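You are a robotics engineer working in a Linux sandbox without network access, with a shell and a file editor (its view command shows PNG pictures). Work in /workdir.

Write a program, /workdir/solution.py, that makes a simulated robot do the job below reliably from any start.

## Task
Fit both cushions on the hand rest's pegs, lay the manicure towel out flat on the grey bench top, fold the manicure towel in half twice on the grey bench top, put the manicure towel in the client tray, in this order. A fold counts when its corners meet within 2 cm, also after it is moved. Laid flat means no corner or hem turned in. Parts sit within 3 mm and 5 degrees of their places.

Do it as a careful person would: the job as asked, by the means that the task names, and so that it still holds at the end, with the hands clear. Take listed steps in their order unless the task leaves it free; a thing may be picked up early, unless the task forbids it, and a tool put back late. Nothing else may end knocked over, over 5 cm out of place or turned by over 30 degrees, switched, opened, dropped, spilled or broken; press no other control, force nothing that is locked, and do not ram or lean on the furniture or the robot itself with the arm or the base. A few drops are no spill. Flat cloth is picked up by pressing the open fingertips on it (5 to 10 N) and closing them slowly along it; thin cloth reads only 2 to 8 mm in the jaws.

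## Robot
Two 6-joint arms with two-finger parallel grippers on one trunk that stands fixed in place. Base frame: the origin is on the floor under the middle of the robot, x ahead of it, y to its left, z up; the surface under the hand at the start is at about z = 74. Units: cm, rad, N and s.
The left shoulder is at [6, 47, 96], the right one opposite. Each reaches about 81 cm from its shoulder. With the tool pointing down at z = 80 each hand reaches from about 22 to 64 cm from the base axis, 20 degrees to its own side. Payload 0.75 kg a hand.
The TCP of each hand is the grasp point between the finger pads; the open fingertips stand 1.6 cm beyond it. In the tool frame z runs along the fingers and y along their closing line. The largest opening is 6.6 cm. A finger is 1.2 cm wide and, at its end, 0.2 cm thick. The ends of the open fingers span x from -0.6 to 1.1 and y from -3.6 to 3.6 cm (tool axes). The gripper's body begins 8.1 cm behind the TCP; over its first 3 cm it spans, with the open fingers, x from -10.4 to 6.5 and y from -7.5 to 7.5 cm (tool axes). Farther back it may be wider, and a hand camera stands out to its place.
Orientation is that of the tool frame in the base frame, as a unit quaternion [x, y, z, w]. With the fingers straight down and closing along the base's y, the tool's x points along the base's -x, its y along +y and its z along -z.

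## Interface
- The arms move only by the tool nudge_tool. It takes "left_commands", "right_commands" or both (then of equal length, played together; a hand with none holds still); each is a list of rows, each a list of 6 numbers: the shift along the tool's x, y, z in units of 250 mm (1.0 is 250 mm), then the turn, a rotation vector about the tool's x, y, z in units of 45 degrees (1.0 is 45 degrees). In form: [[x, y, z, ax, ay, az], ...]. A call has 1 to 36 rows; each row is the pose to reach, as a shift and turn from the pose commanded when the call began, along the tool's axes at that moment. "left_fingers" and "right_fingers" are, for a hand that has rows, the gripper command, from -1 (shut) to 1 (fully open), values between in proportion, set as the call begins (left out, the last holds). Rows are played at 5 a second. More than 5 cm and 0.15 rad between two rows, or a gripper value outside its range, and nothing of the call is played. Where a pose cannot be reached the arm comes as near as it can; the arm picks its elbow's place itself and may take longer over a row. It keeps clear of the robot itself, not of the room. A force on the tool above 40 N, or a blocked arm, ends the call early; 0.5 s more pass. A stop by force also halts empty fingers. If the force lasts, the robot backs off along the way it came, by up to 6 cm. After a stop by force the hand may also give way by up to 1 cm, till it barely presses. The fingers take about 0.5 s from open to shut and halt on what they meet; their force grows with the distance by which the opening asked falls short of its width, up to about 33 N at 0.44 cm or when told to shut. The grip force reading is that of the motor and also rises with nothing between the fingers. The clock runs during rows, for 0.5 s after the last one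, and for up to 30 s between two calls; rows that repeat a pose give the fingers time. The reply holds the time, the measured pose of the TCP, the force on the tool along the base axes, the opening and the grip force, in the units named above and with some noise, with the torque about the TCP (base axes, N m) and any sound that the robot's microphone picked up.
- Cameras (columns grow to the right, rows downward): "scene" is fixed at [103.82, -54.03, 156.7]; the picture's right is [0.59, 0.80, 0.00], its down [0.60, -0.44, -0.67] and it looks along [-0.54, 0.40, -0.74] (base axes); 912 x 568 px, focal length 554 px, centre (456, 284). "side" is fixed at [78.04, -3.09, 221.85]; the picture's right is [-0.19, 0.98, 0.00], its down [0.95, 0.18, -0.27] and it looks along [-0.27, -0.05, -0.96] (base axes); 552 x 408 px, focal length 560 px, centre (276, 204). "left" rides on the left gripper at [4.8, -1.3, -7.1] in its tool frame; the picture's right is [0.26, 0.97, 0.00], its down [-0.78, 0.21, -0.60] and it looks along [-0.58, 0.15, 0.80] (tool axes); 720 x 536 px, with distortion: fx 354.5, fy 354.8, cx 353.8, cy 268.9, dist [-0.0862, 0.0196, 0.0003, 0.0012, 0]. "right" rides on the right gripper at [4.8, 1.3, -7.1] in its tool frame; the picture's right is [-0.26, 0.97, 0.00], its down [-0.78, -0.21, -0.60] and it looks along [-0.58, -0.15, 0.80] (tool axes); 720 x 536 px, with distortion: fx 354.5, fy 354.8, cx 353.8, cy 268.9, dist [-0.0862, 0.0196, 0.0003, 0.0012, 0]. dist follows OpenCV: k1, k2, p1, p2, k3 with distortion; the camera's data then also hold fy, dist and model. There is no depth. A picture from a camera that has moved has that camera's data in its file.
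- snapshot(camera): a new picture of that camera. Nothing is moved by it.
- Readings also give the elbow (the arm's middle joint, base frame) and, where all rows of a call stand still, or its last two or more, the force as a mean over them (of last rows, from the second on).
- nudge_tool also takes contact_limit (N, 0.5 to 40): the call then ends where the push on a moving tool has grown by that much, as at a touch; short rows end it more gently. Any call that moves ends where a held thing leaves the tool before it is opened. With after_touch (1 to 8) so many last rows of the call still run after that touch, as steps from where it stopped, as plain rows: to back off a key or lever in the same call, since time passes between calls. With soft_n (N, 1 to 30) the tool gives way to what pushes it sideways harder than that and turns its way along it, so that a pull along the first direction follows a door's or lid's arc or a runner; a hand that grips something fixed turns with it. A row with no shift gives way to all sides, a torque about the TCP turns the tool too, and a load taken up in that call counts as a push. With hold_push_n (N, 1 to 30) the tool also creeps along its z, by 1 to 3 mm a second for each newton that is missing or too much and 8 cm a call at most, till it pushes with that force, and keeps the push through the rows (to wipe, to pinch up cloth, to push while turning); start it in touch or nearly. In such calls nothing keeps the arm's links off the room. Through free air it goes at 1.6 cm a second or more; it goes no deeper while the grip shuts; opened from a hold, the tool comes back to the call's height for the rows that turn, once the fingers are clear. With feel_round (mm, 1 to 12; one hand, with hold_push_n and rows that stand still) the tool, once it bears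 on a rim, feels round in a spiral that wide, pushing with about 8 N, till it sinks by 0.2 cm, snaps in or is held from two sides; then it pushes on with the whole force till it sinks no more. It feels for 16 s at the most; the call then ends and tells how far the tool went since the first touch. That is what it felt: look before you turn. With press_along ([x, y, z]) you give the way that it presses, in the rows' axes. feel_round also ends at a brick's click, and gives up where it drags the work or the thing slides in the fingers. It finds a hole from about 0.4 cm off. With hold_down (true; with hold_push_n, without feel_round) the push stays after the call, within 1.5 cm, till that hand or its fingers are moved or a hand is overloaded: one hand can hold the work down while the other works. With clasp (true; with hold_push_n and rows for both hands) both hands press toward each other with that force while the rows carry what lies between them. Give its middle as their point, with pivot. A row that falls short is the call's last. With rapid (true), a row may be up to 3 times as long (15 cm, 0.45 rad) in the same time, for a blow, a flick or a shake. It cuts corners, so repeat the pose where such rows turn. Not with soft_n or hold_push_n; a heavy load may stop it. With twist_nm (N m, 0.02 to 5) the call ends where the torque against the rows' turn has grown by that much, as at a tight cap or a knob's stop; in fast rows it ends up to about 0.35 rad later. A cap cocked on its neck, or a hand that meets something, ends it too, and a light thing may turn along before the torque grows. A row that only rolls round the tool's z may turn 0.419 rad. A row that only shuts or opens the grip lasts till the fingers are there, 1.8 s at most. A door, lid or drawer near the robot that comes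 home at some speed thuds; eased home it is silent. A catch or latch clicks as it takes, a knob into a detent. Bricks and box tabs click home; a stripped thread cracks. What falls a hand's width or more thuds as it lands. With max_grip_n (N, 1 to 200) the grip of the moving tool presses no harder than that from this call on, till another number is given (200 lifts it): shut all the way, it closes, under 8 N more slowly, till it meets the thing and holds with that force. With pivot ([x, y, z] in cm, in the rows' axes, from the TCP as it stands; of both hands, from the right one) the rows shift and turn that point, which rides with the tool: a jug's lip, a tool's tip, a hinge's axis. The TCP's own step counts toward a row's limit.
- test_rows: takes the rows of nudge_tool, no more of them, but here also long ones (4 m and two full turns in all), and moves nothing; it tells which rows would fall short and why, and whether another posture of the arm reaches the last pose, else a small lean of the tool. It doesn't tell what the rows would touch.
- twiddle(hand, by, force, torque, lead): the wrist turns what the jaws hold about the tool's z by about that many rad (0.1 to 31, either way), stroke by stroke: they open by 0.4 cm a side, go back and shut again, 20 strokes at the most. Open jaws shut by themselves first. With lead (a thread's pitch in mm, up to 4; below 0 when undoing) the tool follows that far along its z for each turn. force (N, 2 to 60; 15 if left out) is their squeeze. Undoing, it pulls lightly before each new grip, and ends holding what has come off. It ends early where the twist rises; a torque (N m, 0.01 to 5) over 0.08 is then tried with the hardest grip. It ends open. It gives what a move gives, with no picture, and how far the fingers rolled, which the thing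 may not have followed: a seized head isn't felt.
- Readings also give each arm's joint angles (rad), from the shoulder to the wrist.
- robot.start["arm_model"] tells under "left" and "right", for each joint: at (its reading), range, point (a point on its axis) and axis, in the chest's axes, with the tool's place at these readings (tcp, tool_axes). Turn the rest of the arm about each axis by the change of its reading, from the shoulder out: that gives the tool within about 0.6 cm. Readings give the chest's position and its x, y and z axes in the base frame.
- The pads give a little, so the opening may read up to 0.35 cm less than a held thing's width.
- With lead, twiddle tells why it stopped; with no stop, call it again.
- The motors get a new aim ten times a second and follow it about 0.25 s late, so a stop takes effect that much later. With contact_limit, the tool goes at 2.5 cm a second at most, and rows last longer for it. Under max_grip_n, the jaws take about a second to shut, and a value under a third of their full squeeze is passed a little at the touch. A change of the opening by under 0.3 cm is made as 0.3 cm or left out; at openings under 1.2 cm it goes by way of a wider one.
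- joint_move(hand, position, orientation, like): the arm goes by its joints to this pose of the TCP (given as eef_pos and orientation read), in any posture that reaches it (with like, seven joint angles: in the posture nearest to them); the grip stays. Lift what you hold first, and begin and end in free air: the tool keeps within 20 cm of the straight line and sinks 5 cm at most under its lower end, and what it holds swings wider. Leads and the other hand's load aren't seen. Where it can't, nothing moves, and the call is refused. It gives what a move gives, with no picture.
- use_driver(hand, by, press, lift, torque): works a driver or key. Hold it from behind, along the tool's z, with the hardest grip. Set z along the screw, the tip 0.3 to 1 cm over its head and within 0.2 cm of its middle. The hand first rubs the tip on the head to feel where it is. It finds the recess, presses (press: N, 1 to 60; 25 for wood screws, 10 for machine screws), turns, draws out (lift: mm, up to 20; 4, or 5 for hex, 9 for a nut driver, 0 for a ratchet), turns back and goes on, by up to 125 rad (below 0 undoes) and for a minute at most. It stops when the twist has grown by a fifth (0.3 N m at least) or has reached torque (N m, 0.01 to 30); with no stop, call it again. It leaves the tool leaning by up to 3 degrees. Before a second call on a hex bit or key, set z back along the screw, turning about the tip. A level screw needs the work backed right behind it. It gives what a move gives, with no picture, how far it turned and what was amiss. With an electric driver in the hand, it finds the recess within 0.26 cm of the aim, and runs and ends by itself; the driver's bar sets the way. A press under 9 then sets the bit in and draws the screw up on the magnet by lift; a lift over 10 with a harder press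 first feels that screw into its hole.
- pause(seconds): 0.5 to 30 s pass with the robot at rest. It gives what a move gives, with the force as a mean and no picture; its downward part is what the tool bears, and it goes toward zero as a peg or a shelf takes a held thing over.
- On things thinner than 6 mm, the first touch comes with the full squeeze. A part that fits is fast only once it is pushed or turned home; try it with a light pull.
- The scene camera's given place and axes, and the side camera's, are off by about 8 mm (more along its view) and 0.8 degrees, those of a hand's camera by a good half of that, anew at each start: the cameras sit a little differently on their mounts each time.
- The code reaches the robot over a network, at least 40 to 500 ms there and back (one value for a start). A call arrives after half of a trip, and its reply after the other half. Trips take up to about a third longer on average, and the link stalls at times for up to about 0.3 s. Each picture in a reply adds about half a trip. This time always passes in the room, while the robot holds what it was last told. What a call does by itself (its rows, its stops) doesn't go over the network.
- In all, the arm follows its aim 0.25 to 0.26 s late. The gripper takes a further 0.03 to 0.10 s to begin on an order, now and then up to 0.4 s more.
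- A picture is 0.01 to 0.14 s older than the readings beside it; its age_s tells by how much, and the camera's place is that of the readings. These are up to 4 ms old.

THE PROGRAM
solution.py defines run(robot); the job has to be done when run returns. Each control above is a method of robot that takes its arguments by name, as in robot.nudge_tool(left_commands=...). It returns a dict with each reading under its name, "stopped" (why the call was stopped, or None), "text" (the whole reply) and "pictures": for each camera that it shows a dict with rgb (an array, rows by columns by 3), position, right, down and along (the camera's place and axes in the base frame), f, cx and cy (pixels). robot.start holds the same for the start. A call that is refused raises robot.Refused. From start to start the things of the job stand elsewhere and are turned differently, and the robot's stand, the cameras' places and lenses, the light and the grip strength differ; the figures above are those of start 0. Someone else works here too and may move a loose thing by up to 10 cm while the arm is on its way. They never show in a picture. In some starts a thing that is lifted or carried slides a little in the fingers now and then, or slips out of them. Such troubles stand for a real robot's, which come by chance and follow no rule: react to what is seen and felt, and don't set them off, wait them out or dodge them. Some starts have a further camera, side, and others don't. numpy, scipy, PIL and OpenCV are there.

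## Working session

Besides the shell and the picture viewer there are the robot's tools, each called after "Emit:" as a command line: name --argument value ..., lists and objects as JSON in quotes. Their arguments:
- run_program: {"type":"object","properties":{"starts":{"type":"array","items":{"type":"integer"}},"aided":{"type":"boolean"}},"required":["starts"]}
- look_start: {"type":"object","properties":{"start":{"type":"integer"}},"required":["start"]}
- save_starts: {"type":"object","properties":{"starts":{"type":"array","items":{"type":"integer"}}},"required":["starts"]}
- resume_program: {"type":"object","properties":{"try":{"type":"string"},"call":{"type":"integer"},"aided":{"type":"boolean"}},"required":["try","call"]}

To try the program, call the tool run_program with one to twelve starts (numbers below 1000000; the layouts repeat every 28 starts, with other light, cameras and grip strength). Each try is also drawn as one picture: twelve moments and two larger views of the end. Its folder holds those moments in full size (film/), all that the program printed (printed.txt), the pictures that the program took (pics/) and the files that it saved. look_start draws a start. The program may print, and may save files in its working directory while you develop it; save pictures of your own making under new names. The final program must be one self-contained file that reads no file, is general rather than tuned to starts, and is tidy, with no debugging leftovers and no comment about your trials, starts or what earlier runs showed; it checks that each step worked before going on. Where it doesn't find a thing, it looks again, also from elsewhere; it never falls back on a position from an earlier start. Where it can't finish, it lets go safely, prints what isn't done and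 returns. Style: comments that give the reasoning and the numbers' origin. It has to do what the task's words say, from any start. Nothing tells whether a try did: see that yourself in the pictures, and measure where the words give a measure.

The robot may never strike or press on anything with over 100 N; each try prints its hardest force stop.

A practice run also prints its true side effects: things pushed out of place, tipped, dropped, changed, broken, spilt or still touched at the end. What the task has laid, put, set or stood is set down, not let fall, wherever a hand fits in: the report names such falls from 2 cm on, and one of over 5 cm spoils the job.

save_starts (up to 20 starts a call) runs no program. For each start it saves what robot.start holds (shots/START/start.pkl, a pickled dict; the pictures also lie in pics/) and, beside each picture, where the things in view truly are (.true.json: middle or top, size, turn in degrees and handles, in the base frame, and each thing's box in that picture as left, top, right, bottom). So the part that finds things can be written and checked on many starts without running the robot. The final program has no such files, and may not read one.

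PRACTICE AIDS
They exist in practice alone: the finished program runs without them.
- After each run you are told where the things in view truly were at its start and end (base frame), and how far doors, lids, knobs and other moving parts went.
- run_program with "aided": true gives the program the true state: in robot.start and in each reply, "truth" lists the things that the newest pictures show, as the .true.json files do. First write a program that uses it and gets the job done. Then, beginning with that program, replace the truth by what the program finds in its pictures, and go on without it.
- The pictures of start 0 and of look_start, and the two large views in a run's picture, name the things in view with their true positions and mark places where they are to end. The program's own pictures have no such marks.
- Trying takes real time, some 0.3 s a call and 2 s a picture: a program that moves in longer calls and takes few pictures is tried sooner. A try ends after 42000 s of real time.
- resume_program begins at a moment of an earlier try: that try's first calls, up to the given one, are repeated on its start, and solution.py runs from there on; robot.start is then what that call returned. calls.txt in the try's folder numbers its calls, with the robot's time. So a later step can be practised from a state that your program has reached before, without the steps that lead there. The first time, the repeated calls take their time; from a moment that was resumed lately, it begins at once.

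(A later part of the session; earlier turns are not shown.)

```bash
cd /workdir && cat runs/087_start70/log.txt | cut -c1-400 | head -60; cat src/50_rig.py
```

```text
== checkpoint cal call 32
rest offsets [np.float64(1.0858446314881234), np.float64(0.5789300420301994)]
track [ 0.93 -0.72  0.03] [np.float64(0.035259739271824055), np.float64(0.039083665587145044)]
seat 1 [ 0.31 -0.25 -0.51] [ 0.17  1.03 -0.15] 222.37201152488348
seat -1 [-0.29 -0.3  -0.36] [ 0.08 -0.69  0.36] 200.74657131484093
rest offsets [np.float64(0.025322920049264206), np.float64(-0.08018756813108273)]
  over [0.04 0.03 1.77] down [ 0.04 -0.09 -0.02] then [ 0.04 -0.09 -0.02] 78 [ 3.8 -1.5 15.2]
in grip [ 0.07 -0.26 -0.04] pecks 1
track [-0.02 -0.01 -0.01] [np.float64(0.05074339078670807), np.float64(-0.0036206354518306134)]
seat 1 [-0.04  0.07  0.05] [-0.04 -0.57 -0.25] 0.4242676523863421
seat -1 [0. 0. 0.] [0. 0. 0.] inf
rest offsets [np.float64(0.08512753024317038), 0]
  over [-0.02  0.01  1.55] down [ 0.13 -0.01 -0.05] then [ 0.13 -0.01 -0.05] 110 [-0.2 -0.1  6.6]
in grip [ 0.22 -0.04 -0.14] pecks 1
track [0.2  0.01 0.  ] [np.float64(0.08241979646342074), np.float64(0.027857867946522504)]
seat 1 [-0.06 -0.1   0.03] [ 0.29 -0.31 -0.35] 0.47320446997306537
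seat -1 [-0.09 -0.11 -0.02] [ 0.19 -1.02 -0.43] 0.2589646630624308
== checkpoint cush call 120
edge 20.0 [36.59 20.07] [25.5  -4.33]
spots 76
tray [ 41.43 -43.94   0.19] 100 [0.09 0.11]
  route 2.1617340920335137 (array([ 5.6, 11. ]), np.float64(4.863646246351098)) [ 7.57 -1.39 -1.32]
  spotted [ 41.   -45.     3.04]
  wall 0.26
  slid [-0.22  0.74 -0.14] [0.48 0.48 2.01] 0.33
tray [ 48.45 -44.77   2.08] 91 [0.1  0.11]
tray aside n135 t223 w654 jaws 6.60 6.57 | (36.3 2.1 0.1) (24.9 -1.0 1.3) (41.0 -12.9 0.1) (38.4 1.3 2.1) open 0.23 top 8.2 D 3.01 20.06 11.87 14.57 15.72 13.72 tray {'centre': [48.3, -45.3, 75.1], 'yaw': -152.0}
tray [ 48.45 -44.76   2.08] 86 [0.1  0.11]
  route 2.2623157937372302 (array([ 11.2, -11. ]), np.float64(3.3325581273160494)) [-7.02  0.82  1.25]
  spotted [ 47.   -47.     1.99]
  wall 0.26
  slid [0.26 0.21 0.12] [-0.1  -0.64 -1.36] 0.26
tray [ 42.1  -43.71   0.15] 96 [0.1 0.1]
end n150 t248 w717 jaws 6.60 6.57 | (36.3 2.1 0.1) (24.9 -1.0 1.3) (41.0 -12.9 0.1) (38.4 1.3 2.1) open 0.23 top 8.2 D 3.01 20.06 11.87 14.57 15.72 13.72 tray {'centre': [42.0, -44.2, 75.1], 'yaw': -82.0}
# ---------------------------------------------------------------- moving and looking

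# Spreads of what the readings get wrong.  The tool lies 2 to 6 degrees off, mostly through
# the wrist's joints; the cameras' figures are the given ones.
JOINT_PRIOR = (np.radians([0, 0, 0, 0, 0, 0, 0.7, 0]),
               np.radians([1.2, 0.8, 1.0, 2.5, 2.0, 1.7, 0.6, 0.6]))
HAND_CAMERA_PRIOR = (0, np.array([0.25, 0.25, 0.45, 0.005, 0.005, 0.005]))
FIXED_CAMERA_PRIOR = (0, np.array([0.5, 0.5, 0.9, 0.009, 0.009, 0.009]))
PLACE_PRIOR = np.array([5.0, 5.0, 0.5])
SCALES = (25, 9, 4, 2, 1)   # pixels of misfit still trusted, from coarse to fine


class Rig:
    """The robot in true poses: readings and cameras corrected by what the pictures show."""

    def __init__(self, robot):
        self.robot = robot
        self.arms = {hand: Arm(hand, robot.start) for hand in HANDS}
        self.fixed_cameras = [c for c in robot.start["pictures"] if c not in HANDS]
        self.priors, self.sightings, self.greys = {}, [], {}
        for hand in HANDS:
            self.priors[hand + " joints"] = JOINT_PRIOR
            self.priors[hand] = HAND_CAMERA_PRIOR
        self.priors.update({camera: FIXED_CAMERA_PRIOR for camera in self.fixed_cameras})
        self.values = {name: mean + 0 * spread for name, (mean, spread) in self.priors.items()}
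        self.first_views = [self.view(*item) for item in robot.start["pictures"].items()]

    # -- cameras

    def camera_at(self, view):
        """The names of the values that a view's true pose depends on, and that function."""
        name, given = view.camera, view.given
        if name not in HANDS:
            return [name], lambda values: given @ small_pose(values[name])
        arm = self.arms[name]
        q = arm.joints(given @ arm.mount.inverse())

        def pose(values):
            tool = arm.pose_at(q + arm.joint_errors(q, values[name + " joints"]))
            return tool @ arm.mount @ small_pose(values[name])
        return [name, name + " joints"], pose

    def place_view(self, view):
        view.pose = self.camera_at(view)[1](self.values)
        return view

    def view(self, camera, picture):
        view = View(camera, picture, self.greys.get(camera))
        self.greys[camera] = view.grey
        self.place_view(view)
        if camera in HANDS:
            view.mark_fingers(self.pose(camera), self.arms[camera].opening)
        return view

    def look(self, camera):
        return self.view(camera, self.robot.snapshot(camera=camera)["pictures"][camera])

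    def add_thing(self, name, place):
        self.values[name] = np.array(place, float)
        self.priors[name] = (self.values[name].copy(), PLACE_PRIOR)

    def sighting(self, view, name, shape, points):
        """The fit's term for edge points of a thing that stands on the bench."""
        names, camera = self.camera_at(view)
        whole, outermost = [np.concatenate(shape)], points[hull_distance(points, points) > -0.005]

        def misfit(values, scale):
            in_camera = camera(values).inverse() @ flat_pose(values[name])
            if scale > 8:   # far from the fit, a part's inner edge would mislead it
                return outline_misfit(whole, in_camera, outermost, scale)
            return outline_misfit(shape, in_camera, points, scale)
        return names + [name], misfit

    def refit(self, scales=SCALES):
        robust_fit(self.sightings, self.values, self.priors, scales)
        for hand, arm in self.arms.items():
            arm.errors = self.values[hand + " joints"]

    # -- poses

    def pose(self, hand):
        arm = self.arms[hand]
        return arm.true_pose(arm.read, self.values[hand + " joints"])

    def tips(self, hand):
        return self.pose(hand).apply(TIP)

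    def aim(self, hand):
        """Where a hand's next move begins: where it is, or where it presses toward."""
        arm = self.arms[hand]
        read = arm.pose_at(arm.aim) if arm.pressing else arm.read
        return arm.true_pose(read, self.values[hand + " joints"])

    def gaze(self, hand, target, heading, lean, distance):
        """The tool pose whose camera sees a point in the gap between the open fingers."""
        axes, mount = tool_axes(heading, lean), self.arms[hand].mount
        return Pose(target - axes @ (mount.p + distance * mount.R[:, 2]), axes)

    # -- moves

    def play(self, paths, grips=None, pressing=False, **options):
        """Follow equally long lists of true poses; why it was stopped, if it was."""
        length = len(next(iter(paths.values())))
        for first in range(0, length, MAX_ROWS):
            call = {hand + "_commands": self.rows(hand, path[first:first + MAX_ROWS])
                    for hand, path in paths.items()}
            reply = self.send(call, grips if first == 0 else None, options)
            if reply["stopped"]:
                return reply["stopped"]
            for hand in paths:
                self.arms[hand].pressing = pressing
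        return None

    def rows(self, hand, path):
        """Rows for true poses, each joint led by its friction in the way that it turns."""
        arm, errors = self.arms[hand], self.values[hand + " joints"]
        if not arm.pressing:
            arm.aim = arm.joints(arm.read)
        to_rows = arm.pose_at(arm.aim + arm.lag).inverse()
        rows = []
        for pose in path:
            q = arm.joints(pose)
            q = q - arm.joint_errors(q, errors)
            arm.lag = np.clip(arm.lag + 8 * (q - arm.aim), -FRICTION, FRICTION)
            arm.aim = q
            step = to_rows @ arm.pose_at(q + arm.lag)
            rows.append(np.r_[step.p / 25, rotvec(step.R) / (np.pi / 4)].tolist())
        return rows

    def send(self, call, grips, options):
        for hand, opening in (grips or {}).items():
            call[hand + "_fingers"] = float(np.clip(2 * opening / MAX_OPENING - 1, -1, 1))
        try:
            reply = self.robot.nudge_tool(**call, **options)
        except self.robot.Refused as refusal:
            raise Failed(f"a move was refused: {refusal}") from refusal
        for arm in self.arms.values():
            arm.update(reply)
            if reply["stopped"] and arm.name + "_commands" in call:
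                # A stop sets the command to where the tool is.
                arm.pressing, arm.lag = False, np.zeros(6)
        return reply

    def hold(self, hands, rows, grips=None, **options):
        """Keep the command as it is for some rows, to let fingers or cloth come to rest."""
        return self.send({hand + "_commands": [[0.0] * 6] * rows for hand in hands}, grips, options)

    def grip(self, hand, opening, **options):
        self.hold([hand], 2, {hand: opening}, **options)

    def paths(self, routes, speed):
        """Rows along each hand's list of poses, in step, starting and ending gently."""
        routes = {hand: [self.aim(hand)] + list(route) for hand, route in routes.items()}
        legs = np.max([[max(norm(b.p - a.p) / min(speed, ROW_SHIFT),
                            norm(rotvec(a.R.T @ b.R)) / ROW_TURN, 1e-3)
                        for a, b in zip(route, route[1:])] for route in routes.values()], axis=0)
        ends = np.r_[0, np.cumsum(legs)]
        count = int(np.ceil(ends[-1])) + 2 * (ends[-1] > 2)
        pace = np.minimum(np.minimum(np.arange(1, count + 1), np.arange(count, 0, -1)) / 3, 1)
        marks = np.interp(ends[-1] * np.cumsum(pace) / pace.sum(), ends, np.arange(len(ends)))
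        index = np.minimum(marks.astype(int), len(legs) - 1)
        return {hand: [route[i].towards(route[i + 1], mark - i) for i, mark in zip(index, marks)]
                for hand, route in routes.items()}

    def follow(self, routes, speed=ROW_SHIFT, **options):
        """Straight lines through lists of poses, at `speed` cm a row.

        A call also stops where cloth leaves the fingers.  The move then goes on from there;
        whether something is still held is for the caller to read off the jaws.
        """
        for _ in range(4):
            paths = self.paths(routes, speed)
            stopped = self.play(paths, **options)
            if not stopped:
                return
            if "left the tool" not in stopped:
                break
            done = np.argmin(sum(norm([pose.p for pose in path] - self.pose(hand).p)
                                 for hand, path in paths.items()))
            routes = {hand: path[done + 1:] or path[-1:] for hand, path in paths.items()}
        raise Failed(f"a move was stopped: {stopped}")

    def move(self, hand, *poses, **options):
        self.follow({hand: poses}, **options)

    def travel(self, goals, **options):
        """Through free air, turning the way that the joints' ranges allow."""
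        routes = {}
        for hand, goal in goals.items():
            arm, start = self.arms[hand], self.aim(hand)
            q0, q1 = arm.joints(start), arm.joints(goal)
            routes[hand] = []
            for share in np.linspace(0, 1, 7)[1:]:
                by_joints = arm.pose_at(q0 + share * (q1 - q0))
                straight = Pose(start.p + share * (goal.p - start.p), by_joints.R)
                routes[hand].append(straight if arm.ease(straight) > 0 else by_joints)
        self.follow(routes, **options)

    def settle(self, hand, pose, within=0.1):
        """Go to a pose in free air and take out what friction leaves of the way.

        The height may be three times as far off: the shoulder has the most friction.
        """
        for _ in range(6):
            if norm((self.pose(hand).p - pose.p) / [1, 1, 3]) < within:
                return
            self.move(hand, pose, speed=1.5)

    def rise(self, hands, height, **options):
        """Straight up until the fingertips are at least this high over the bench."""
        lifts = {hand: BENCH_Z + height - self.aim(hand).apply(TIP)[2] for hand in hands}
        routes = {hand: [self.aim(hand).shifted(lift * UP)]
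                  for hand, lift in lifts.items() if lift > 0.3}
        if routes:
            self.follow(routes, **options)

    def park(self, hands=HANDS):
        """Out of the way on the hand's own side, open, above everything on the bench."""
        self.rise(hands, 14)
        self.travel({hand: tip_pose([30, 36 * side(hand), BENCH_Z + 24], tool_axes(0))
                     for hand in hands}, grips={hand: MAX_OPENING for hand in hands})


def side(hand):
    return 1 if hand == "left" else -1


def other(hand):
    return "right" if hand == "left" else "left"


def bearing(rig, hand, point):
    """The heading from a hand's shoulder to a point."""
    return angle_of(np.asarray(point)[:2] - rig.arms[hand].shoulder[:2])


def hand_points(opening):
    """Points on the fingers and on the underside of the gripper's body (given), tool frame."""
    points = [grid(np.linspace(-10.4, 6.5, 8), np.linspace(-7.5, 7.5, 7), [-8.1])]
    for z in np.linspace(1.6, -6.5, 7):
        back = 1.6 - z      # the taper of the fingertips, carried on
        outer = opening / 2 + 0.18 + 0.43 * back
        points.append(grid([-0.14 - 0.34 * back, 0.86 + 0.2 * back], [-outer, outer], [z]))
    return np.concatenate(points)


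def clearance(pose, opening, obstacles):
    """The least distance from a hand to boxes, each given by its place, half sizes and height."""
    points = pose.apply(hand_points(opening))
    return min([10.0] + [box_distance(flat_pose(place).inverse().apply(points), [*half, height]).min()
                         for place, half, height in obstacles])
```

```bash
cd /workdir && cat src/60_survey.py src/70_cushions.py
```

```text
# ---------------------------------------------------------------- finding things

SEARCH_AREA = (np.array([18.0, -75.0]), np.array([75.0, 62.0]))    # what the hands can reach


def blobs(view, kind, height):
    """Patches of a material in the search area: contour, its place on the bench and area."""
    found = []
    for contour in view.contours(kind):
        points = view.on_plane(contour, height)
        if ((points > SEARCH_AREA[0] - 5) & (points < SEARCH_AREA[1] + 5)).all():
            found.append((contour, points, cv2.contourArea(points.astype(np.float32))))
    return found


def oblong(points):
    """Place (x, y, yaw of the long side) and size of the smallest rectangle round points."""
    middle, size, degrees = cv2.minAreaRect(np.asarray(points, np.float32))
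    yaw = np.radians(degrees) + (np.pi / 2 if size[1] > size[0] else 0)
    return np.array([*middle, wrap(yaw, np.pi)]), np.array(sorted(size, reverse=True))


def views_from_anywhere(rig):
    """The fixed cameras' views, then hand cameras' views from place after place."""
    for camera in rig.fixed_cameras:
        yield rig.look(camera)
    for x, y in ((42, 25), (42, -25), (50, 8), (50, -8), (50, 40), (50, -45)):
        hand = "left" if y > 0 else "right"
        rig.park([other(hand)])
        rig.rise([hand], 14)
        heading = angle_of(np.array([x, y]) - rig.arms[hand].shoulder[:2]) / 2
        rig.travel({hand: rig.gaze(hand, at_height((x, y), 0), heading, -0.1, 36)},
                   grips={hand: MAX_OPENING})
        yield rig.look(hand)


def find_rest(views):
    """A rough place of the hand rest from the first view that shows most of it."""
    for view in views:
        for _, points, area in sorted(blobs(view, "brass", PLATE_TOP - 0.5), key=lambda b: -b[2]):
            place, size = oblong(points)
            if area > 55 and 14 < size[0] < 25 and size[1] < 13:
                return place
    raise Failed("the hand rest is not to be seen")


def rest_edges(rig, view):
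    """Edge points of the brass near the rest's place, but for those next to a cushion."""
    middle = rig.values["rest"][:2]
    contours = [contour for contour, points, area in blobs(view, "brass", PLATE_TOP - 0.5)
                if norm(points.mean(0) - middle) < 13 and area > 1]
    return view.edge_points("brass", contours, hiding="cushion")


def sight_rest(rig, view):
    """Add what a view shows of the rest's outline to the calibration."""
    points = rest_edges(rig, view)
    if len(points) > 30:
        rig.sightings.append(rig.sighting(view, "rest", REST_SHAPE, points))
    return len(points) > 30


def rest_offset(rig, view):
    """How many cm the rest in a view sticks out of its expected outline; None if it is hidden.

    Edges inside that outline tell nothing: glare on the brass, or the hand before it, makes them.
    """
    points = rest_edges(rig, view)
    if len(points) < 30:
        return None
    misfit = rig.sighting(view, "rest", REST_SHAPE, points)[1](rig.values, 4)
    distance = norm(view.pose.p - at_height(rig.values["rest"], PLATE_TOP))
    return np.percentile(misfit, 80) * distance / 355


def track_rest(rig, views):
    """Fit the rest's place anew, for it stands loose; whether the views agree with it."""
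    edges = [(view, rest_edges(rig, view)) for view in views]
    terms = [rig.sighting(view, "rest", REST_SHAPE, points) for view, points in edges if len(points) > 30]
    before = rig.values["rest"]  # DEBUG
    robust_fit(terms, rig.values, {"rest": (rig.values["rest"], PLACE_PRIOR)}, SCALES)
    offsets = [offset for offset in (rest_offset(rig, view) for view in views) if offset is not None]
    log("track", rig.values["rest"] - before, offsets)  # DEBUG
    return bool(offsets) and max(offsets) < 0.4


def sight_fingertips(rig, hand, views):
    """Add the open fingertips' outline, which tells how the camera sits on the hand.

    The fingers are dark in every view, shadows only in some.
    """
    view, mount = views[0], rig.arms[hand].mount
    brightest = np.max([v.brightness for v in views], axis=0)
    local = mount.inverse().apply(grid([TIP[0]], [-MAX_OPENING / 2, MAX_OPENING / 2], [TIP[2]]))
    tips = local[:, :2] / local[:, 2:] * view.focal + view.centre
    contours = cv2.findContours((brightest < 90).astype(np.uint8), cv2.RETR_EXTERNAL,
                                cv2.CHAIN_APPROX_NONE)[0]
    points = np.concatenate([snap_to_edge(c[:, 0].astype(float), -brightest)[0]
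                             for c in contours if len(c) > 300])
    points = view.ideal(points[norm(points[:, None] - tips).min(1) < 90][::3])
    rig.sightings.append(([hand], lambda values, scale: outline_misfit(
        FINGERTIP_SHAPE, (mount @ small_pose(values[hand])).inverse(), points, 5)))


def seat_frame(rig):
    """The rest's middle on the plate, and the heading along it away from the left arm."""
    x, y, yaw = rig.values["rest"]
    away = angle_of(np.array([x, y]) - rig.arms["left"].shoulder[:2])
    return at_height((x, y), PLATE_TOP), away + wrap(yaw - away, np.pi)


def study_rest(rig, hand, stations):
    """Look at the rest from (heading, lean in degrees, distance), as near to that as is easy."""
    arm, views = rig.arms[hand], []
    for heading, lean, distance in stations:
        middle = at_height(rig.values["rest"][:2], PLATE_TOP)
        poses = (rig.gaze(hand, middle, heading, np.radians(lean + more), distance + 0.4 * more)
                 for more in range(0, 40, 5))
        pose = next((p for p in poses if arm.ease(p) > 0.4 and p.apply(TIP)[2] > BENCH_Z + 11
                     and p.p[0] > 24), None)
        if pose is None:
            continue
        rig.travel({hand: pose})
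        views.append(rig.look(hand))
        if sight_rest(rig, views[-1]) and len(views) == 1:
            rig.refit((25, 9))
    if len(views) < 3:
        raise Failed(f"the {hand} hand cannot get a view of the hand rest")
    return views


def calibrate(rig):
    """Find the rest, and fit the errors of both arms and all cameras to its known outline."""
    rig.add_thing("rest", find_rest(chain(rig.first_views, views_from_anywhere(rig))))
    rig.park(["right"])
    along = seat_frame(rig)[1]
    # Views from all round tell the wrist's errors from the camera's; the last ones are in the
    # posture that fits the cushions, where the errors matter most.
    stations = [(90, 0, 28), (135, 0, 28), (170, 0, 25), (90, 20, 30), (60, -18, 27),
                (0, 0, 25), (-30, 5, 25), (0, 20, 24)]
    views = study_rest(rig, "left", [(along + np.radians(a), b, c) for a, b, c in stations])
    sight_fingertips(rig, "left", views + [v for v in rig.first_views if v.camera == "left"])
    rig.refit()
    for back in (8.0, 1.0):
        middle, along = seat_frame(rig)
        pose = tip_pose(middle + np.r_[-back * direction(along), 5.5], tool_axes(along, 0.35))
        if rig.arms["left"].ease(pose) > 0:
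            rig.travel({"left": pose})
            sight_rest(rig, rig.look("left"))
    rig.park(["left"])
    across = angle_of(rig.values["rest"][:2] - rig.arms["right"].shoulder[:2])
    stations = [(0, 10, 38), (25, 0, 32), (0, -5, 30), (-22, 5, 34), (15, 25, 48)]
    views = study_rest(rig, "right", [(across + np.radians(a), b, c) for a, b, c in stations])
    sight_fingertips(rig, "right", views + [v for v in rig.first_views if v.camera == "right"])
    rig.park(["right"])
    for camera in rig.fixed_cameras:
        sight_rest(rig, rig.look(camera))
    rig.refit()


# ---------------------------------------------------------------- the cushions

GRIP_HEIGHT = 1.3       # fingertips over a cushion's underside: on its straight sides
HELD_WIDTH = (3.6, 5.4)     # what the jaws read on a cushion; it gives by about 0.9
CUSHION_HALF = (CUSHION[0] / 2, CUSHION[1] / 2)
CARRY_HEIGHT = PLATE_TOP + PEG_HEIGHT + GRIP_HEIGHT + 2.0
SEATS = (1, -1)         # the far one first, so that the hand need not reach over a cushion

HELD_BIAS = 0.13        # a squeezed cushion's outline puts it this much too near the camera
# The holes catch the pegs from about 1.5 mm off: aim at the middle, then on rings that far apart.
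PECKS = [np.zeros(2)] * 2 + [radius * direction(2 * np.pi * (k * 3 % count) / count)
                             for radius, count in ((0.15, 7), (0.3, 10)) for k in range(count)]

# How far a pose may differ from the guess: shift, turn, and the share of the width.
STANDING = np.array([5.0, 5.0, 0.3, 0.01, 0.01, 0.5, 0.01])
HELD = np.array([0.6, 0.2, 0.3, 0.01, 0.06, 0.03, 0.2])     # it can slide and swing in the jaws
SEATED = np.array([0.5, 0.5, 1.0, 0.05, 0.1, 0.05, 0.01])


def rest_obstacle(rig, height=PLATE_TOP + CUSHION[2]):
    return rig.values["rest"], REST_HALF, height


def seat_pose(rig, seat):
    """Where a cushion's underside belongs; seat +1 is the one farther from the left arm."""
    middle, along = seat_frame(rig)
    return Pose(middle + np.r_[seat * SEAT_OFFSET * direction(along), 0], about_z(along))


def spot_cushions(rig, view, seated):
    """Rough places of the loose cushions in a view, best seen first."""
    places = []
    for contour, points, area in sorted(blobs(view, "cushion", CUSHION[2] / 2), key=lambda b: -b[2]):
        raised = view.on_plane(contour, PLATE_TOP + CUSHION[2] / 2).mean(0)
        # One shows as 45 to 75 cm2; two that merge in this view as twice that.
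        if 18 < area < 100 and all(norm(raised - seat_pose(rig, s).p[:2]) > 3 for s in seated):
            places.append(oblong(points)[0])
    return places


def nearest_green(view, cushion):
    """The green patch that is nearest to where a cushion would show, in a list if there is one."""
    target = tuple(view.pixels(cushion.apply([0, 0, CUSHION[2] / 2]))[0])
    contours = [c for c in view.contours("cushion") if len(c) > 100]
    return sorted(contours, key=lambda c: cv2.pointPolygonTest(c.astype(np.float32), target, True))[-1:]


def fit_cushion_outline(view, guess, spread, others=()):
    """A cushion's pose from its outline near a guess, and the misfit in pixels.

    Edge points that may belong to other cushions, given by their poses, are left out.
    """
    points = view.edge_points("cushion", nearest_green(view, guess))
    in_camera = view.pose.inverse() @ guess
    for pose in others:
        own = np.maximum(outline_misfit(CUSHION_SHAPE, in_camera, points, 9), 6)
        points = points[outline_misfit(CUSHION_SHAPE, view.pose.inverse() @ pose, points, 9) > own]
    if len(points) < 40:
        return guess, np.inf

    def misfit(values, scale):
        change = values["change"]
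        shape = [CUSHION_SHAPE[0] * [1, 1 + change[6], 1]]
        return outline_misfit(shape, in_camera @ small_pose(change[:6]), points, scale)
    values = {"change": np.zeros(7)}
    robust_fit([(["change"], misfit)], values, {"change": (0, spread)}, (25, 6, 2))
    return guess @ small_pose(values["change"][:6]), np.percentile(np.abs(misfit(values, 2)), 65)


def measure_standing(view, guess, others):
    """The pose of the cushion that stands near a guess, whose turn may be far off."""
    guesses = [guess] + [flat_pose(oblong(view.on_plane(c, CUSHION[2] / 2))[0])
                         for c in nearest_green(view, guess)]
    for turn in (0, np.pi / 3, -np.pi / 3):
        for start in guesses:
            pose, misfit = fit_cushion_outline(view, start @ flat_pose([0, 0, turn], 0), STANDING, others)
            if misfit < 2.5 and abs(pose.p[2] - BENCH_Z) < 0.8:
                return flat_pose([*pose.p[:2], angle_of(pose.R[:, 0])], pose.p[2])
    raise Failed("no upright cushion is where it was seen")


def measure_held(rig, view, held, seated):
    """The held cushion's pose in the tool frame."""
    if rig.arms["left"].opening < HELD_WIDTH[0]:
        raise Failed("the cushion has slipped out of the fingers")
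    tool = rig.pose("left")
    pose, misfit = fit_cushion_outline(view, tool @ held, HELD, [seat_pose(rig, s) for s in seated])
    if misfit > 8:
        raise Failed("the cushion is not to be seen in the fingers")
    return tool.inverse() @ pose


def plan_cushion_grip(rig, cushion, seat, obstacles):
    """The grip that suits both a cushion's place and its seat: score, tool pose, held pose."""
    arm, options = rig.arms["left"], []
    for turn in (0, np.pi):
        turned = cushion @ flat_pose([0, 0, turn], 0)
        for lean in np.radians([20, 10, 30, 0, 40]):
            held = tip_pose(GRIP_HEIGHT * UP, tool_axes(0, lean)).inverse()
            grip, seated = turned @ held.inverse(), seat_pose(rig, seat) @ held.inverse()
            ease = min(arm.ease(pose.shifted(lift * UP))
                       for pose, lift in ((grip, 0), (grip, 11), (seated, 0), (seated, 5)))
            room = clearance(grip, MAX_OPENING, obstacles)
            options.append((min(ease, 0.6) + min(room, 1.5) / 2 - 0.3 * abs(lean - 0.33)
                            - 9 * (ease < 0), grip, held))
    return max(options, key=lambda option: option[0])


def grip_cushion(rig, grip):
    """From over a cushion, come down round it and shut the jaws."""
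    rig.settle("left", grip.shifted(3.0 * UP), 0.15)
    rig.move("left", grip, speed=1.0)
    rig.settle("left", grip, 0.15)
    rig.grip("left", 0)
    if not HELD_WIDTH[0] < rig.arms["left"].opening < HELD_WIDTH[1]:
        raise Failed(f"the jaws closed to {rig.arms['left'].opening} cm, not on the cushion")


def pick_cushion(rig, seat, seated, setbacks):
    """Find a loose cushion and grip it; its pose in the tool frame.

    After each setback the other one is taken, and first looked at from another side.
    """
    places = next(filter(None, (spot_cushions(rig, v, seated) for v in views_from_anywhere(rig))), None)
    if places is None:
        raise Failed("no loose cushion is to be seen")

    def plan(cushion, place):
        obstacles = [(p, CUSHION_HALF, CUSHION[2]) for p in places if p is not place]
        obstacles.append(rest_obstacle(rig, PLATE_TOP + (CUSHION[2] if seated else PEG_HEIGHT)))
        return plan_cushion_grip(rig, cushion, seat, obstacles)
    place = sorted(places, key=lambda p: -plan(flat_pose(p), p)[0])[setbacks % len(places)]
    cushion = flat_pose(place)
    others = [flat_pose(p) for p in places if p is not place] + [seat_pose(rig, s) for s in seated]
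    rig.rise(["left"], 12)
    heading = bearing(rig, "left", place) + 0.6 * (setbacks % 3)
    rig.travel({"left": rig.gaze("left", cushion.p + 2 * UP, heading, 0, 26)},
               grips={"left": MAX_OPENING})
    # Each look is closer than the last, and shows whether somebody has moved it meanwhile.
    for lift in (9.0, 3.4, None):
        before, cushion = cushion, measure_standing(rig.look("left"), cushion, others)
        score, grip, held = plan(cushion, place)
        if score < -5:
            raise Failed("the cushion is out of reach")
        if lift is not None:
            rig.travel({"left": grip.shifted(lift * UP)})
    if norm(cushion.p - before.p) > 1.5:
        raise Failed("the cushion has been moved")
    grip_cushion(rig, grip)
    return held


def peck(rig, home):
    """Lower the held cushion onto the pegs with a few newtons; whether it went over them.

    Nothing slides while it bears, so the loose rest is not dragged.
    """
    rig.settle("left", home.shifted((PEG_HEIGHT + 1.0) * UP), 0.25)
    rig.settle("left", home.shifted((PEG_HEIGHT + 0.4) * UP), 0.08)
    over = rig.pose("left").p - home.p  # DEBUG
    rig.move("left", home.shifted(-0.2 * UP), speed=0.35, pressing=True)
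    down = rig.pose("left").p - home.p  # DEBUG
    if PEG_HEIGHT - 0.45 < rig.pose("left").p[2] - home.p[2] < PEG_HEIGHT - 0.05:
        # The pegs' chamfers have caught the holes' rims: a wiggle breaks the friction there.
        rig.play({"left": [Pose(home.p - 0.4 * UP, about_z(turn) @ home.R)
                           for turn in np.repeat([0.04, -0.04, 0.04, -0.04, 0], 2)]}, pressing=True)
    log("  over", over, "down", down, "then", rig.pose("left").p - home.p, rig.robot.n, rig.arms["left"].force)  # DEBUG
    return rig.pose("left").p[2] - home.p[2] < PEG_HEIGHT - 0.45


def push_on_pegs(rig, seat, held, seated, setbacks):
    """Carry the held cushion over its pegs, find them and press it home."""
    rig.rise(["left"], GRIP_HEIGHT + 1.2, speed=1.0)
    held = measure_held(rig, rig.look("left"), held, [])
    rig.rise(["left"], CARRY_HEIGHT + (CUSHION[2] - PEG_HEIGHT if seated else 0))
    over = seat_pose(rig, seat) @ held.inverse()
    rig.travel({"left": over.shifted((rig.pose("left").p[2] - over.p[2]) * UP)})
    for count, offset in enumerate(PECKS):
        target = seat_pose(rig, seat) @ flat_pose([*(offset - [HELD_BIAS, 0]), 0], 0)
        rig.move("left", (target @ held.inverse()).shifted((PEG_HEIGHT + 1.0) * UP), speed=1.5)
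        if count % 3 == 0:
            view = rig.look("left")
            held = measure_held(rig, view, held, seated)
            offsets = [rest_offset(rig, v) or 0 for v in (view, rig.look("scene"))]
            log("rest offsets", offsets)  # DEBUG
            if max(offsets) > 0.9 + setbacks:   # an alarm that keeps coming is a false one
                raise Failed("the hand rest has been moved")
        home = target @ held.inverse()
        if not peck(rig, home):
            continue
        # The arm gives by 1 cm for 5 to 15 N, by its posture.
        rig.play({"left": [home.shifted(-depth * UP) for depth in (0.6, 0.9, 1.2, 1.2, 1.2, 0.7, 0.2)]},
                 pressing=True)
        held = measure_held(rig, rig.look("left"), held, seated)
        gap = (rig.pose("left") @ held).p[2] - target.p[2]
        log("in grip", (rig.pose("left") @ held).p - target.p, "pecks", count + 1)  # DEBUG
        if gap < -0.8:
            raise Failed("the hand rest is not under the cushion")
        if gap < 0.5:
            return
    raise Failed("the cushion does not go onto its pegs")


def fit_cushion(rig, seat, seated, setbacks):
    """Fit one cushion, or else set it down again where it was taken from."""
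    held = pick_cushion(rig, seat, seated, setbacks)
    taken_at = rig.pose("left")
    try:
        push_on_pegs(rig, seat, held, seated, setbacks)
    except Failed:
        if rig.arms["left"].opening > HELD_WIDTH[0]:
            rig.rise(["left"], CARRY_HEIGHT + CUSHION[2], speed=1.5)
            rig.travel({"left": taken_at.shifted((rig.pose("left").p[2] - taken_at.p[2]) * UP)})
            rig.move("left", taken_at, speed=1.0)
        raise
    finally:
        rig.grip("left", MAX_OPENING)
        rig.rise(["left"], 14, speed=1.5)


def view_rest(rig):
    """The left hand's views of the rest, along it and from the side."""
    middle, along = seat_frame(rig)
    rig.rise(["left"], 14)
    views = []
    for heading in (along, along + np.pi / 2):
        poses = (rig.gaze("left", middle, heading, np.radians(lean), 26) for lean in (10, 20, 0, 30))
        pose = max(poses, key=lambda p: min(rig.arms["left"].ease(p), 0.5) - 9 * (p.p[0] < 22))
        rig.travel({"left": pose}, grips={"left": MAX_OPENING})
        views.append(rig.look("left"))
    return views


def seated_cushions(rig):
    """The seats that bear a cushion within the task's 3 mm and 5 degrees."""
    views = view_rest(rig)
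    if not track_rest(rig, views):
        rig.park(["left"])
        rig.values["rest"] = find_rest(views_from_anywhere(rig))
        views = view_rest(rig)
        if not track_rest(rig, views):
            raise Failed("the hand rest's outline is not to be made out")
    seated = []
    for seat in SEATS:
        pose, misfit = fit_cushion_outline(views[-1], seat_pose(rig, seat), SEATED,
                                           [seat_pose(rig, -seat)])
        off = seat_pose(rig, seat).inverse() @ pose
        log("seat", seat, off.p, np.degrees(rotvec(off.R)), misfit)  # DEBUG
        # On its pegs it cannot be aside, so only height and tilt are judged closely.
        if misfit < 4 and norm(off.p[:2]) < 1.0 and off.p[2] < 0.3 and norm(rotvec(off.R)) < 0.087:
            seated.append(seat)
    return seated


def fit_cushions(rig):
    seated, setbacks = [], 0
    for _ in range(9):
        try:
            fit_cushion(rig, next(s for s in SEATS if s not in seated), seated, setbacks)
            setbacks = 0
        except Failed as trouble:
            print("Trying again:", trouble)
            setbacks += 1
        seated = seated_cushions(rig)
        if len(seated) == len(SEATS):
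            return
    raise Failed(f"only {len(seated)} of the two cushions could be fitted")
```

```bash
cd /workdir && cat src/75_room.py src/80_cloth.py
```

```text
# ---------------------------------------------------------------- the tray and the free space

def rectangle(half, count):
    """Points along the four sides of a rectangle, short of its corners, and their outward normals."""
    normals = np.array([[1.0, 0], [0, 1], [-1, 0], [0, -1]])[:, None]
    along = np.linspace(-0.8, 0.8, count)[:, None] * normals[..., ::-1]
    return (normals + along) * half, normals + 0 * along


def placed(place, points):
    """Points of a thing's own plan, put where it stands."""
    return points @ about_z(place[2])[:2, :2].T + place[:2]


def unplaced(place, points):
    return (points - place[:2]) @ about_z(place[2])[:2, :2]


def light_at(view, points, height):
    """The log brightness at places over the bench; nan where they are hidden or out of view."""
    heights = np.full(points.shape[:-1] + (1,), BENCH_Z + height)
    pixels, seen = view.pixels(np.concatenate([points, heights], -1))
    light = sample(view.brightness, pixels)
    return np.where(seen & (light > DARK), np.log(light + 1), np.nan)


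def spot_tray(view):
    """The place where a rectangle of the tray's size is brighter inside on all sides, or None."""
    low, high = SEARCH_AREA[0] - 20, SEARCH_AREA[1] + 20
    xs, ys = np.arange(low[0], high[0], 0.5), np.arange(low[1], high[1], 0.5)
    light = light_at(view, grid(xs, ys).reshape(len(xs), len(ys), 2), TRAY_RIM / 2)
    middles = grid(*[np.arange(a, b) for a, b in zip(*SEARCH_AREA)])
    rim, outward = rectangle(TRAY_HALF, 7)
    best = (0.3, None)  # the tray's inside is some 40 % brighter than the bench
    for yaw in np.radians(np.arange(0, 180, 6)):
        cells = [2 * (middles[:, None, None] + placed([0, 0, yaw], rim + by * outward) - low) + 0.5
                 for by in (-2.2, 1.5)]
        inside, outside = (light[tuple(np.moveaxis(c.astype(int), -1, 0))] for c in cells)
        sides = np.nan_to_num(np.clip(inside - outside, -0.4, 0.4)).mean(-1)
        scores = sides.mean(-1) + sides.min(-1)
        if scores.max() > best[0]:
            best = (scores.max(), np.r_[middles[scores.argmax()], yaw])
    return best[1]


def measure_tray(view, place):
    """The tray's place by its rim, seen from over it; None if the rim is not near `place`."""
    rim, outward = (a.reshape(-1, 2) for a in rectangle(TRAY_HALF, 25))
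    values = {"tray": np.array(place)}
    for reach in (3.0, 1.2, 0.8):
        steps = np.arange(-reach, reach, 0.1)
        points = placed(values["tray"], rim[:, None] + steps[:, None] * outward[:, None])
        light = light_at(view, points, TRAY_RIM)
        fall = np.nan_to_num(light[:, :-4] - light[:, 4:])
        edge = points[np.arange(len(rim)), fall.argmax(1) + 2][fall.max(1) > 0.15]
        if len(edge) < 35:
            return None

        def misfit(values, scale):
            return box_distance(unplaced(values["tray"], edge), TRAY_HALF)
        robust_fit([(["tray"], misfit)], values, {"tray": (place, PLACE_PRIOR)}, (reach / 2, 0.2))
    log("tray", values["tray"], len(edge), np.percentile(np.abs(misfit(values, 1)), [50, 75]))  # DEBUG
    return values["tray"] if np.median(np.abs(misfit(values, 1))) < 0.4 else None


def find_tray(rig, expected=None):
    """Spot the tray, unless its place is roughly known, and measure it from the right hand."""
    for place in chain([expected], map(spot_tray, views_from_anywhere(rig))):
        if place is None:
            continue
        middle = at_height(place, 0)
        heading = bearing(rig, "right", middle)
        rig.rise(["right"], 14)
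        poses = (rig.gaze("right", middle + np.r_[ahead * direction(heading), 0], heading, lean, 40)
                 for ahead, lean in ((8, -0.25), (8, -0.1), (4, 0.05), (0, 0.2)))
        pose = max(poses, key=lambda pose: min(rig.arms["right"].ease(pose), 0.5) - (pose.p[0] < 22))
        rig.travel({"right": pose}, grips={"right": MAX_OPENING})
        close = rig.look("right")
        for guess in (spot_tray(close), place):
            measured = None if guess is None else measure_tray(close, guess)
            if measured is not None:
                return measured
    raise Failed("the tray is not to be seen")


def find_bench_edge(rig):
    """x of the bench's near edge: where the floor, or the robot, gives way to plain grey."""
    xs, ys = np.arange(8, 50, 0.25), np.arange(-30, 31, 2)
    for view in views_from_anywhere(rig):
        pixels, seen = view.pixels(grid(xs, ys, [BENCH_Z]))
        red, blue, light = (sample(a, pixels) for a in (view.red, view.blue, view.brightness))
        grey = seen & (np.abs(red) < 0.06) & (np.abs(blue) < 0.09) & (light > DARK)
        grey &= light > 0.65 * np.median(light[grey]) if grey.any() else False
        grey, seen = (a.reshape(len(xs), len(ys)) for a in (grey, seen))
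        step = np.where(grey, 1, -1.0 * seen).mean(1)
        rise = np.correlate(step, np.repeat([-1, 1], 12) / 24, "valid")
        if rise.max() > 0.35:
            return xs[rise.argmax() + 12]
    raise Failed("the bench's edge is not to be seen")


class Room:
    """Where on the bench the towel is worked on, and where the tray is and belongs."""

    def __init__(self, rig):
        self.edge = find_bench_edge(rig)
        self.rest = placed(rig.values["rest"], grid([-1, 1], [-1, 1]) * REST_HALF).min(0)
        rest_x, rest_y = self.rest  # its near right corner
        # The spread towel lies lengthwise near the edge, with room for a finger between it
        # and the rest.  Nearer to the robot than x = 25.5 the hands cannot work.
        self.sheet = np.array([max(self.edge + 2.5, 25.5), min(rest_y - TOWEL_LONG / 2 - 4.5, -4)])
        # The towel is trailed along the lane between the edge and the rest.  The bench goes on
        # for 39 cm from the rest's right end.
        self.lane = max((self.edge + rest_x) / 2, self.edge + 6, 28)
        self.lane_end = min(rest_y + 35, 45)
        # The tray stands clear of the towel, turned the way that the folded towel arrives.
        self.tray_aside = np.array([max(self.edge + 18, 49), self.sheet[1] - 41, np.radians(-65)])
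        self.tray_home = self.tray = None


def tray_change(tray, goal):
    return np.r_[goal[:2] - tray[:2], wrap(goal[2] - tray[2], np.pi)]


def locate_tray(rig, room, expected=None):
    """Measure the tray.  Where somebody else has shifted it, its home shifts with it."""
    tray = find_tray(rig, expected)
    if room.tray_home is None:
        room.tray_home = tray
    elif room.tray is not None and norm(tray[:2] - room.tray[:2]) > 2:
        room.tray_home = room.tray_home + tray_change(room.tray, tray)
    room.tray = tray


def twist_in_jaws(change, yaw, point):
    """The torque about a point of the tray that sliding it takes, per unit of friction."""
    floor = grid(np.linspace(-0.85, 0.85, 7), np.linspace(-0.8, 0.8, 5)) * TRAY_HALF
    slip = unit(change[:2] @ about_z(yaw)[:2, :2] + change[2] * floor[:, ::-1] * [-1, 1])
    lever = floor - point
    return abs((lever[:, 0] * slip[:, 1] - lever[:, 1] * slip[:, 0]).mean())


def tray_route(rig, tray, goal, cloth):
    """The right hand's poses that slide the tray to a goal, holding it by a wall.

    The jaws pass on little torque, so the grip is chosen where a plain pull does most of the
    turning.  It keeps off `cloth`, the outline of a towel in the tray's own plan.
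    """
    arm, options = rig.arms["right"], []
    change = tray_change(tray, goal)
    places = tray + np.linspace(0, 1, 9)[:, None] * change
    for rim, outward in zip(*(a.reshape(-1, 2) for a in rectangle(TRAY_HALF, 5))):
        twist = np.mean([twist_in_jaws(change, place[2], rim) for place in places[::4]])
        ahead = placed([0, 0, places[4, 2]], rim) @ unit(change[:2])
        gap = norm(cloth - (rim - 1.5 * outward)).min(initial=2.0)
        for turn in (-np.pi / 2, np.pi / 2):
            grip = tip_pose(np.r_[rim - 0.3 * outward, TRAY_FLOOR + 0.7],
                            tool_axes(angle_of(outward) + turn))
            route = [flat_pose(place) @ grip for place in places]
            rolls = [arm.joints(pose)[5] for pose in route]
            ease = min(min(arm.ease(pose), arm.ease(pose.shifted(6 * UP)), (pose.p[0] - 24) / 4)
                       for pose in route)
            score = min(ease, 0.5) - 0.08 * twist + 0.01 * ahead + gap - 0.03 * np.abs(rolls).max()
            options.append((score - 9 * (ease < 0 or np.abs(np.diff(rolls)).max() > 1), route))
            options[-1] += (rim, twist)  # DEBUG
    score, route = max(options, key=lambda option: option[0])[:2]
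    log("  route", score, max(options, key=lambda option: option[0])[2:], change)  # DEBUG
    if score < -5:
        raise Failed("the tray is out of reach")
    return route


def slide_tray(rig, room, goal, cloth, wary):
    """Take the tray by a wall and slide it over the bench; False if it only seemed to be gone.

    Before the fingers come down, the scene camera shows whether somebody has moved it.  The
    arm hides much of it by then, so that may be a false alarm.
    """
    route = tray_route(rig, room.tray, goal, cloth)
    rig.rise(["right"], 10)
    rig.travel({"right": route[0].shifted(6 * UP)}, grips={"right": 2.8}, max_grip_n=33)
    rig.settle("right", route[0].shifted(2 * UP), 0.25)
    before, spotted = room.tray, spot_tray(rig.look("scene")) if wary else None
    log("  spotted", spotted)  # DEBUG
    if spotted is not None and 3.5 < norm(spotted[:2] - before[:2]) < 12:
        locate_tray(rig, room, spotted)
        return norm(room.tray[:2] - before[:2]) > 2
    rig.move("right", route[0], speed=1.0)
    rig.grip("right", 0)
    log("  wall", rig.arms["right"].opening)  # DEBUG
    if rig.arms["right"].opening > 0.05:
        room.tray = None
        rig.move("right", *route[1:], speed=1.5)
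        log("  slid", rig.pose("right").p - route[-1].p, np.degrees(rotvec(rig.pose("right").R @ route[-1].R.T)), rig.arms["right"].opening)  # DEBUG
    rig.grip("right", 2.6)
    locate_tray(rig, room, goal if room.tray is None else None)
    return True


def move_tray(rig, room, goal, within, cloth=np.zeros((0, 2))):
    """Slide the tray until it is within some cm and 10 degrees of what `goal()` gives."""
    locate_tray(rig, room, room.tray)
    wary = True
    for _ in range(10):
        off = tray_change(room.tray, goal())
        if norm(off[:2]) < within and abs(off[2]) < np.radians(10):
            return
        wary = slide_tray(rig, room, goal(), cloth, wary)
    raise Failed("the tray does not slide to where it should")


# ---------------------------------------------------------------- handling cloth

PRESS = 8.0             # N on the open fingertips; the task gives 5 to 10
CLOTH_IN_JAWS = 0.08    # shut on nothing the jaws read about 0, on a pinch of one layer 0.15 to 0.25


def reach_pose(rig, hand, point, wanted=None, at=TIP):
    """The tool's point `at` put at a place, as near to the wanted turn as the arm holds with ease.

    Where the arm needs more reach, the tool leans away from its shoulder.
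    """
    arm, outward = rig.arms[hand], bearing(rig, hand, point)
    wanted = tool_axes(outward) if wanted is None else wanted
    turns = [about_z(outward) @ about_y(-tilt) @ about_z(-outward) @ wanted
             for tilt in np.radians(np.arange(0, 90, 3))]
    poses = [Pose(point - axes @ at, axes) for axes in turns]
    return next((pose for pose in poses if arm.ease(pose) > 0.6), max(poses, key=arm.ease))


def level_pose(rig, hand, xy, heading, opening, lean=0.0, period=2 * np.pi, stiffness=1.5):
    """Fingertips on the bench with the closing line level, as near as may be to a heading and lean.

    With a period of pi the opposite heading does as well.
    """
    arm, outward = rig.arms[hand], bearing(rig, hand, xy)
    best = (-np.inf, None)
    for turn in wrap(heading - outward + np.radians(np.arange(0, 360, 5))):
        off = abs(wrap(outward + turn - heading, period))
        for slant in np.radians(np.arange(-20, 46, 5)):     # at 57 the body would touch
            score = -stiffness * off - abs(slant - lean) - 0.1 * abs(turn)
            if score < best[0]:
                continue
            pose = tip_pose(at_height(xy, 0), tool_axes(outward + turn, slant))
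            ease = min(arm.ease(pose), arm.ease(pose.shifted(4 * UP)))
            score -= 2 * max(0.6 - ease, 0) + 9 * (ease < 0)
            if score > best[0]:
                score -= 1.5 * max(0.7 - clearance(pose, opening, [rest_obstacle(rig)]), 0)
                best = max(best, (score, pose), key=lambda option: option[0])
    if arm.ease(best[1]) < 0 or clearance(best[1], opening, [rest_obstacle(rig)]) < -0.5:
        raise Failed("the towel is out of reach")
    return best[1]


def bear(rig, hand, point, roll=0.0, force=PRESS, rows=2):
    """Push the fingertips down at a point and roll them about it; the roll and height reached."""
    axes, out = rig.pose(hand).R, unit(point - rig.arms[hand].shoulder)
    # The arm is softest about its shoulder: pushed that way round, the fingers do not slide.
    way = unit(np.cross(np.cross(UP, out), out))
    shift = (point - rig.tips(hand)) * [1, 1, 0]
    turn = roll * unit(np.cross(axes[:, 1], UP))
    row = np.r_[shift @ axes / 25, turn @ axes / (np.pi / 4)].tolist()
    rig.send({hand + "_commands": [row] * rows}, None,
             {"hold_push_n": force, "press_along": (way @ axes).tolist(), "pivot": TIP.tolist()})
    return np.arcsin(rig.pose(hand).R[2, 1]), rig.tips(hand)[2]


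def rock(rig, hand, point, roll):
    """The roll at which both fingertips touch, and the one at which the hand is left.

    Rocked to either side, the hand rises by that side's fingertip; the two heights tell.
    """
    first_roll, first_height = bear(rig, hand, point, 0.035 - roll)
    roll, height = bear(rig, hand, point, -0.04 - first_roll)
    level = (first_roll + roll) / 2 + (height - first_height) / (rig.arms[hand].opening + 0.7)
    return np.clip(level, -0.04, 0.035), roll


def press(rig, hand, pose, within=0.12):
    """Come down on the cloth where a pose puts the open fingertips, and bear on both alike."""
    point = pose.apply(TIP)
    rig.settle(hand, pose.shifted(1.6 * UP), within)
    rig.move(hand, pose.shifted(0.4 * UP), speed=0.4)
    level, roll = rock(rig, hand, point, bear(rig, hand, point, rows=6)[0])
    if abs(level) > 0.02:   # more than the calibration mostly leaves: the hand may have slid
        again, roll = rock(rig, hand, point, roll)
        log("  rocked %.1f %.1f" % tuple(np.degrees([level, again])))  # DEBUG
        level = min(level, again, key=abs)
    for _ in range(4):
        if abs(level - roll) < within / 24:
            break
        roll, _ = bear(rig, hand, point, level - roll)
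    log("  press", hand, rig.tips(hand) - point, "level %.1f roll %.1f" % tuple(np.degrees([level, roll])), "head %.0f lean %.0f" % (np.degrees(angle_of(pose.R[:, 1])) - 90, np.degrees(np.arccos(-pose.R[2, 2]))))  # DEBUG


def relieve(rig, hand):
    """Take back the push on the bench."""
    bear(rig, hand, rig.tips(hand), force=1, rows=7)


def hover(rig, hand, gap):
    """From bearing on the cloth to a small gap over it; the shoulder's friction takes some tries."""
    raised = rig.pose(hand).shifted(gap * UP)
    relieve(rig, hand)
    for _ in range(7):
        if rig.pose(hand).p[2] > raised.p[2] - 0.12:
            break
        rig.move(hand, raised, speed=0.5)
    log("  hover %.2f" % (rig.pose(hand).p[2] - raised.p[2] + gap))  # DEBUG


def shut(rig, hands):
    """Close slowly along the cloth, which rises between the fingers, then squeeze."""
    rig.hold(hands, 5, {hand: 0 for hand in hands}, max_grip_n=12)
    rig.hold(hands, 1, {hand: 0 for hand in hands}, max_grip_n=33)
    log("  shut", hands, [rig.arms[hand].opening for hand in hands])  # DEBUG


def holds(rig, hands):
    return all(rig.arms[hand].opening > CLOTH_IN_JAWS for hand in hands)


def check_hold(rig, hands):
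    if not holds(rig, hands):
        raise Failed("the towel has slipped out of the fingers")


def pinch(rig, hand, xy, heading, opening, **options):
    """Pinch the cloth at a place, in a ridge along a heading; whether the jaws hold it."""
    pose = level_pose(rig, hand, xy, heading, opening, **options)
    rig.rise([hand], 10)
    rig.travel({hand: pose.shifted(5 * UP - 6 * pose.R[:, 2])}, grips={hand: opening}, max_grip_n=33)
    press(rig, hand, pose, within=0.3)
    shut(rig, [hand])
    relieve(rig, hand)
    return holds(rig, [hand])


def unpinch(rig, hands, opening, stroke=0.0):
    """Undo pinches the way they were made: the fingers open on the bench and spread the ridge.

    Meanwhile they may stroke toward the robot, still pressing.
    """
    for hand in hands:
        bear(rig, hand, rig.tips(hand), force=5, rows=6)
    shifts = np.outer(np.minimum(np.arange(1, 8) / 6, 1), [-stroke, 0, 0])
    rig.send({hand + "_commands": np.c_[shifts @ rig.pose(hand).R / 25, 0 * shifts].tolist()
              for hand in hands}, {hand: opening for hand in hands}, {})
    rig.follow({hand: [rig.pose(hand).shifted(4 * UP)] for hand in hands}, speed=1.0)


def release(rig, hands):
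    """Open only a little, since the fingers would take the cloth along, and draw them out."""
    rig.hold(hands, 3, {hand: 2.5 for hand in hands})
    rig.follow({hand: [rig.pose(hand).shifted(-4 * rig.pose(hand).R[:, 2])] for hand in hands}, speed=1.5)


def carry(rig, stations, speed):
    """Both hands in step through stations, each a pose for either hand."""
    rig.follow({hand: [station[hand] for station in stations] for hand in HANDS}, speed=speed)


def span(rig):
    return norm(rig.tips("left") - rig.tips("right"))


def stretch(rig):
    """Draw the hands apart until the cloth between them holds them back, then ease it again.

    The arms give way by about 1 cm for 5 N, and that shows in their readings.
    """
    def part(by):
        way = unit(rig.tips("left") - rig.tips("right"))
        carry(rig, [{hand: rig.pose(hand).shifted(side(hand) * by / 2 * way) for hand in HANDS}], 0.5)
    missing = 0.0
    for _ in range(10):
        wanted = span(rig) + 1.8
        part(1.8)
        check_hold(rig, HANDS)
        missing = max(missing + wanted - span(rig) - 0.15, 0)   # friction takes a little each time
        log("  stretch %.2f %.2f" % (span(rig), missing), rig.arms["left"].force, rig.arms["right"].force, [rig.arms[h].opening for h in HANDS])  # DEBUG
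        if missing > 0.7 or span(rig) > 41.5:   # along its diagonal the weave would go on giving
            break
    part(-missing)
    log("  eased %.2f" % span(rig))  # DEBUG


def shake(rig):
    """Two quick swings, which throw open what has only caught on other cloth."""
    rig.play({hand: [rig.pose(hand).shifted([swing, 0, 0]) for swing in [3, 3, -3, -3] * 2 + [0] * 3]
              for hand in HANDS}, rapid=True)


def lay(rig, station, length, ramp, speed=2.5, over=1.0, end=0.6):
    """Lay down cloth that hangs by `length` from both hands, hem first.

    station(distance, height) gives the hands' poses that far before their end.  The hem
    touches during a shallow ramp and is drawn along, so that it cannot turn under.  Then the
    hands come down as fast as they advance, and the cloth unrolls without sliding.
    """
    knee = length - 2.5
    carry(rig, [station(knee + ramp, length + 5)], 2)
    rig.hold(HANDS, 3)
    check_hold(rig, HANDS)
    carry(rig, [station(knee + ramp, length + over)], 1)
    tw(rig, "  lay start")  # DEBUG
    carry(rig, [station(knee + ramp / 2, (length + over + knee) / 2), station(knee, knee),
                station((knee + 1) / 2, (knee + 1.5) / 2), station(1, 1.5)], speed)
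    carry(rig, [station(0, end)], 1)
    tw(rig, "  laid")  # DEBUG
    check_hold(rig, HANDS)


def part_hands(rig):
    """Up and apart, from where the hands stand back to back."""
    rig.follow({hand: [rig.pose(hand).shifted([0, 9 * side(hand), 9])] for hand in HANDS}, speed=2)


def let_go(rig, room):
    """Set down whatever cloth is held, and clear the bench of both hands."""
    keeper = [hand for hand in HANDS if CLOTH_IN_JAWS < rig.arms[hand].opening < 2
              and rig.tips(hand)[2] > BENCH_Z + 3][:1]
    free = [hand for hand in HANDS if hand not in keeper]
    rig.hold(free, 3, {hand: max(rig.arms[hand].opening, 3.0) for hand in free})
    if span(rig) < 25:
        rig.rise(HANDS, 5)
        part_hands(rig)
    rig.park(free)
    for hand in keeper:
        spot = (room.lane, -2)
        rig.rise([hand], 12)
        rig.travel({hand: reach_pose(rig, hand, at_height(spot, 12))})
        rig.move(hand, reach_pose(rig, hand, at_height(spot, 1.5)), speed=1.5)
        release(rig, [hand])
        rig.park([hand])
```

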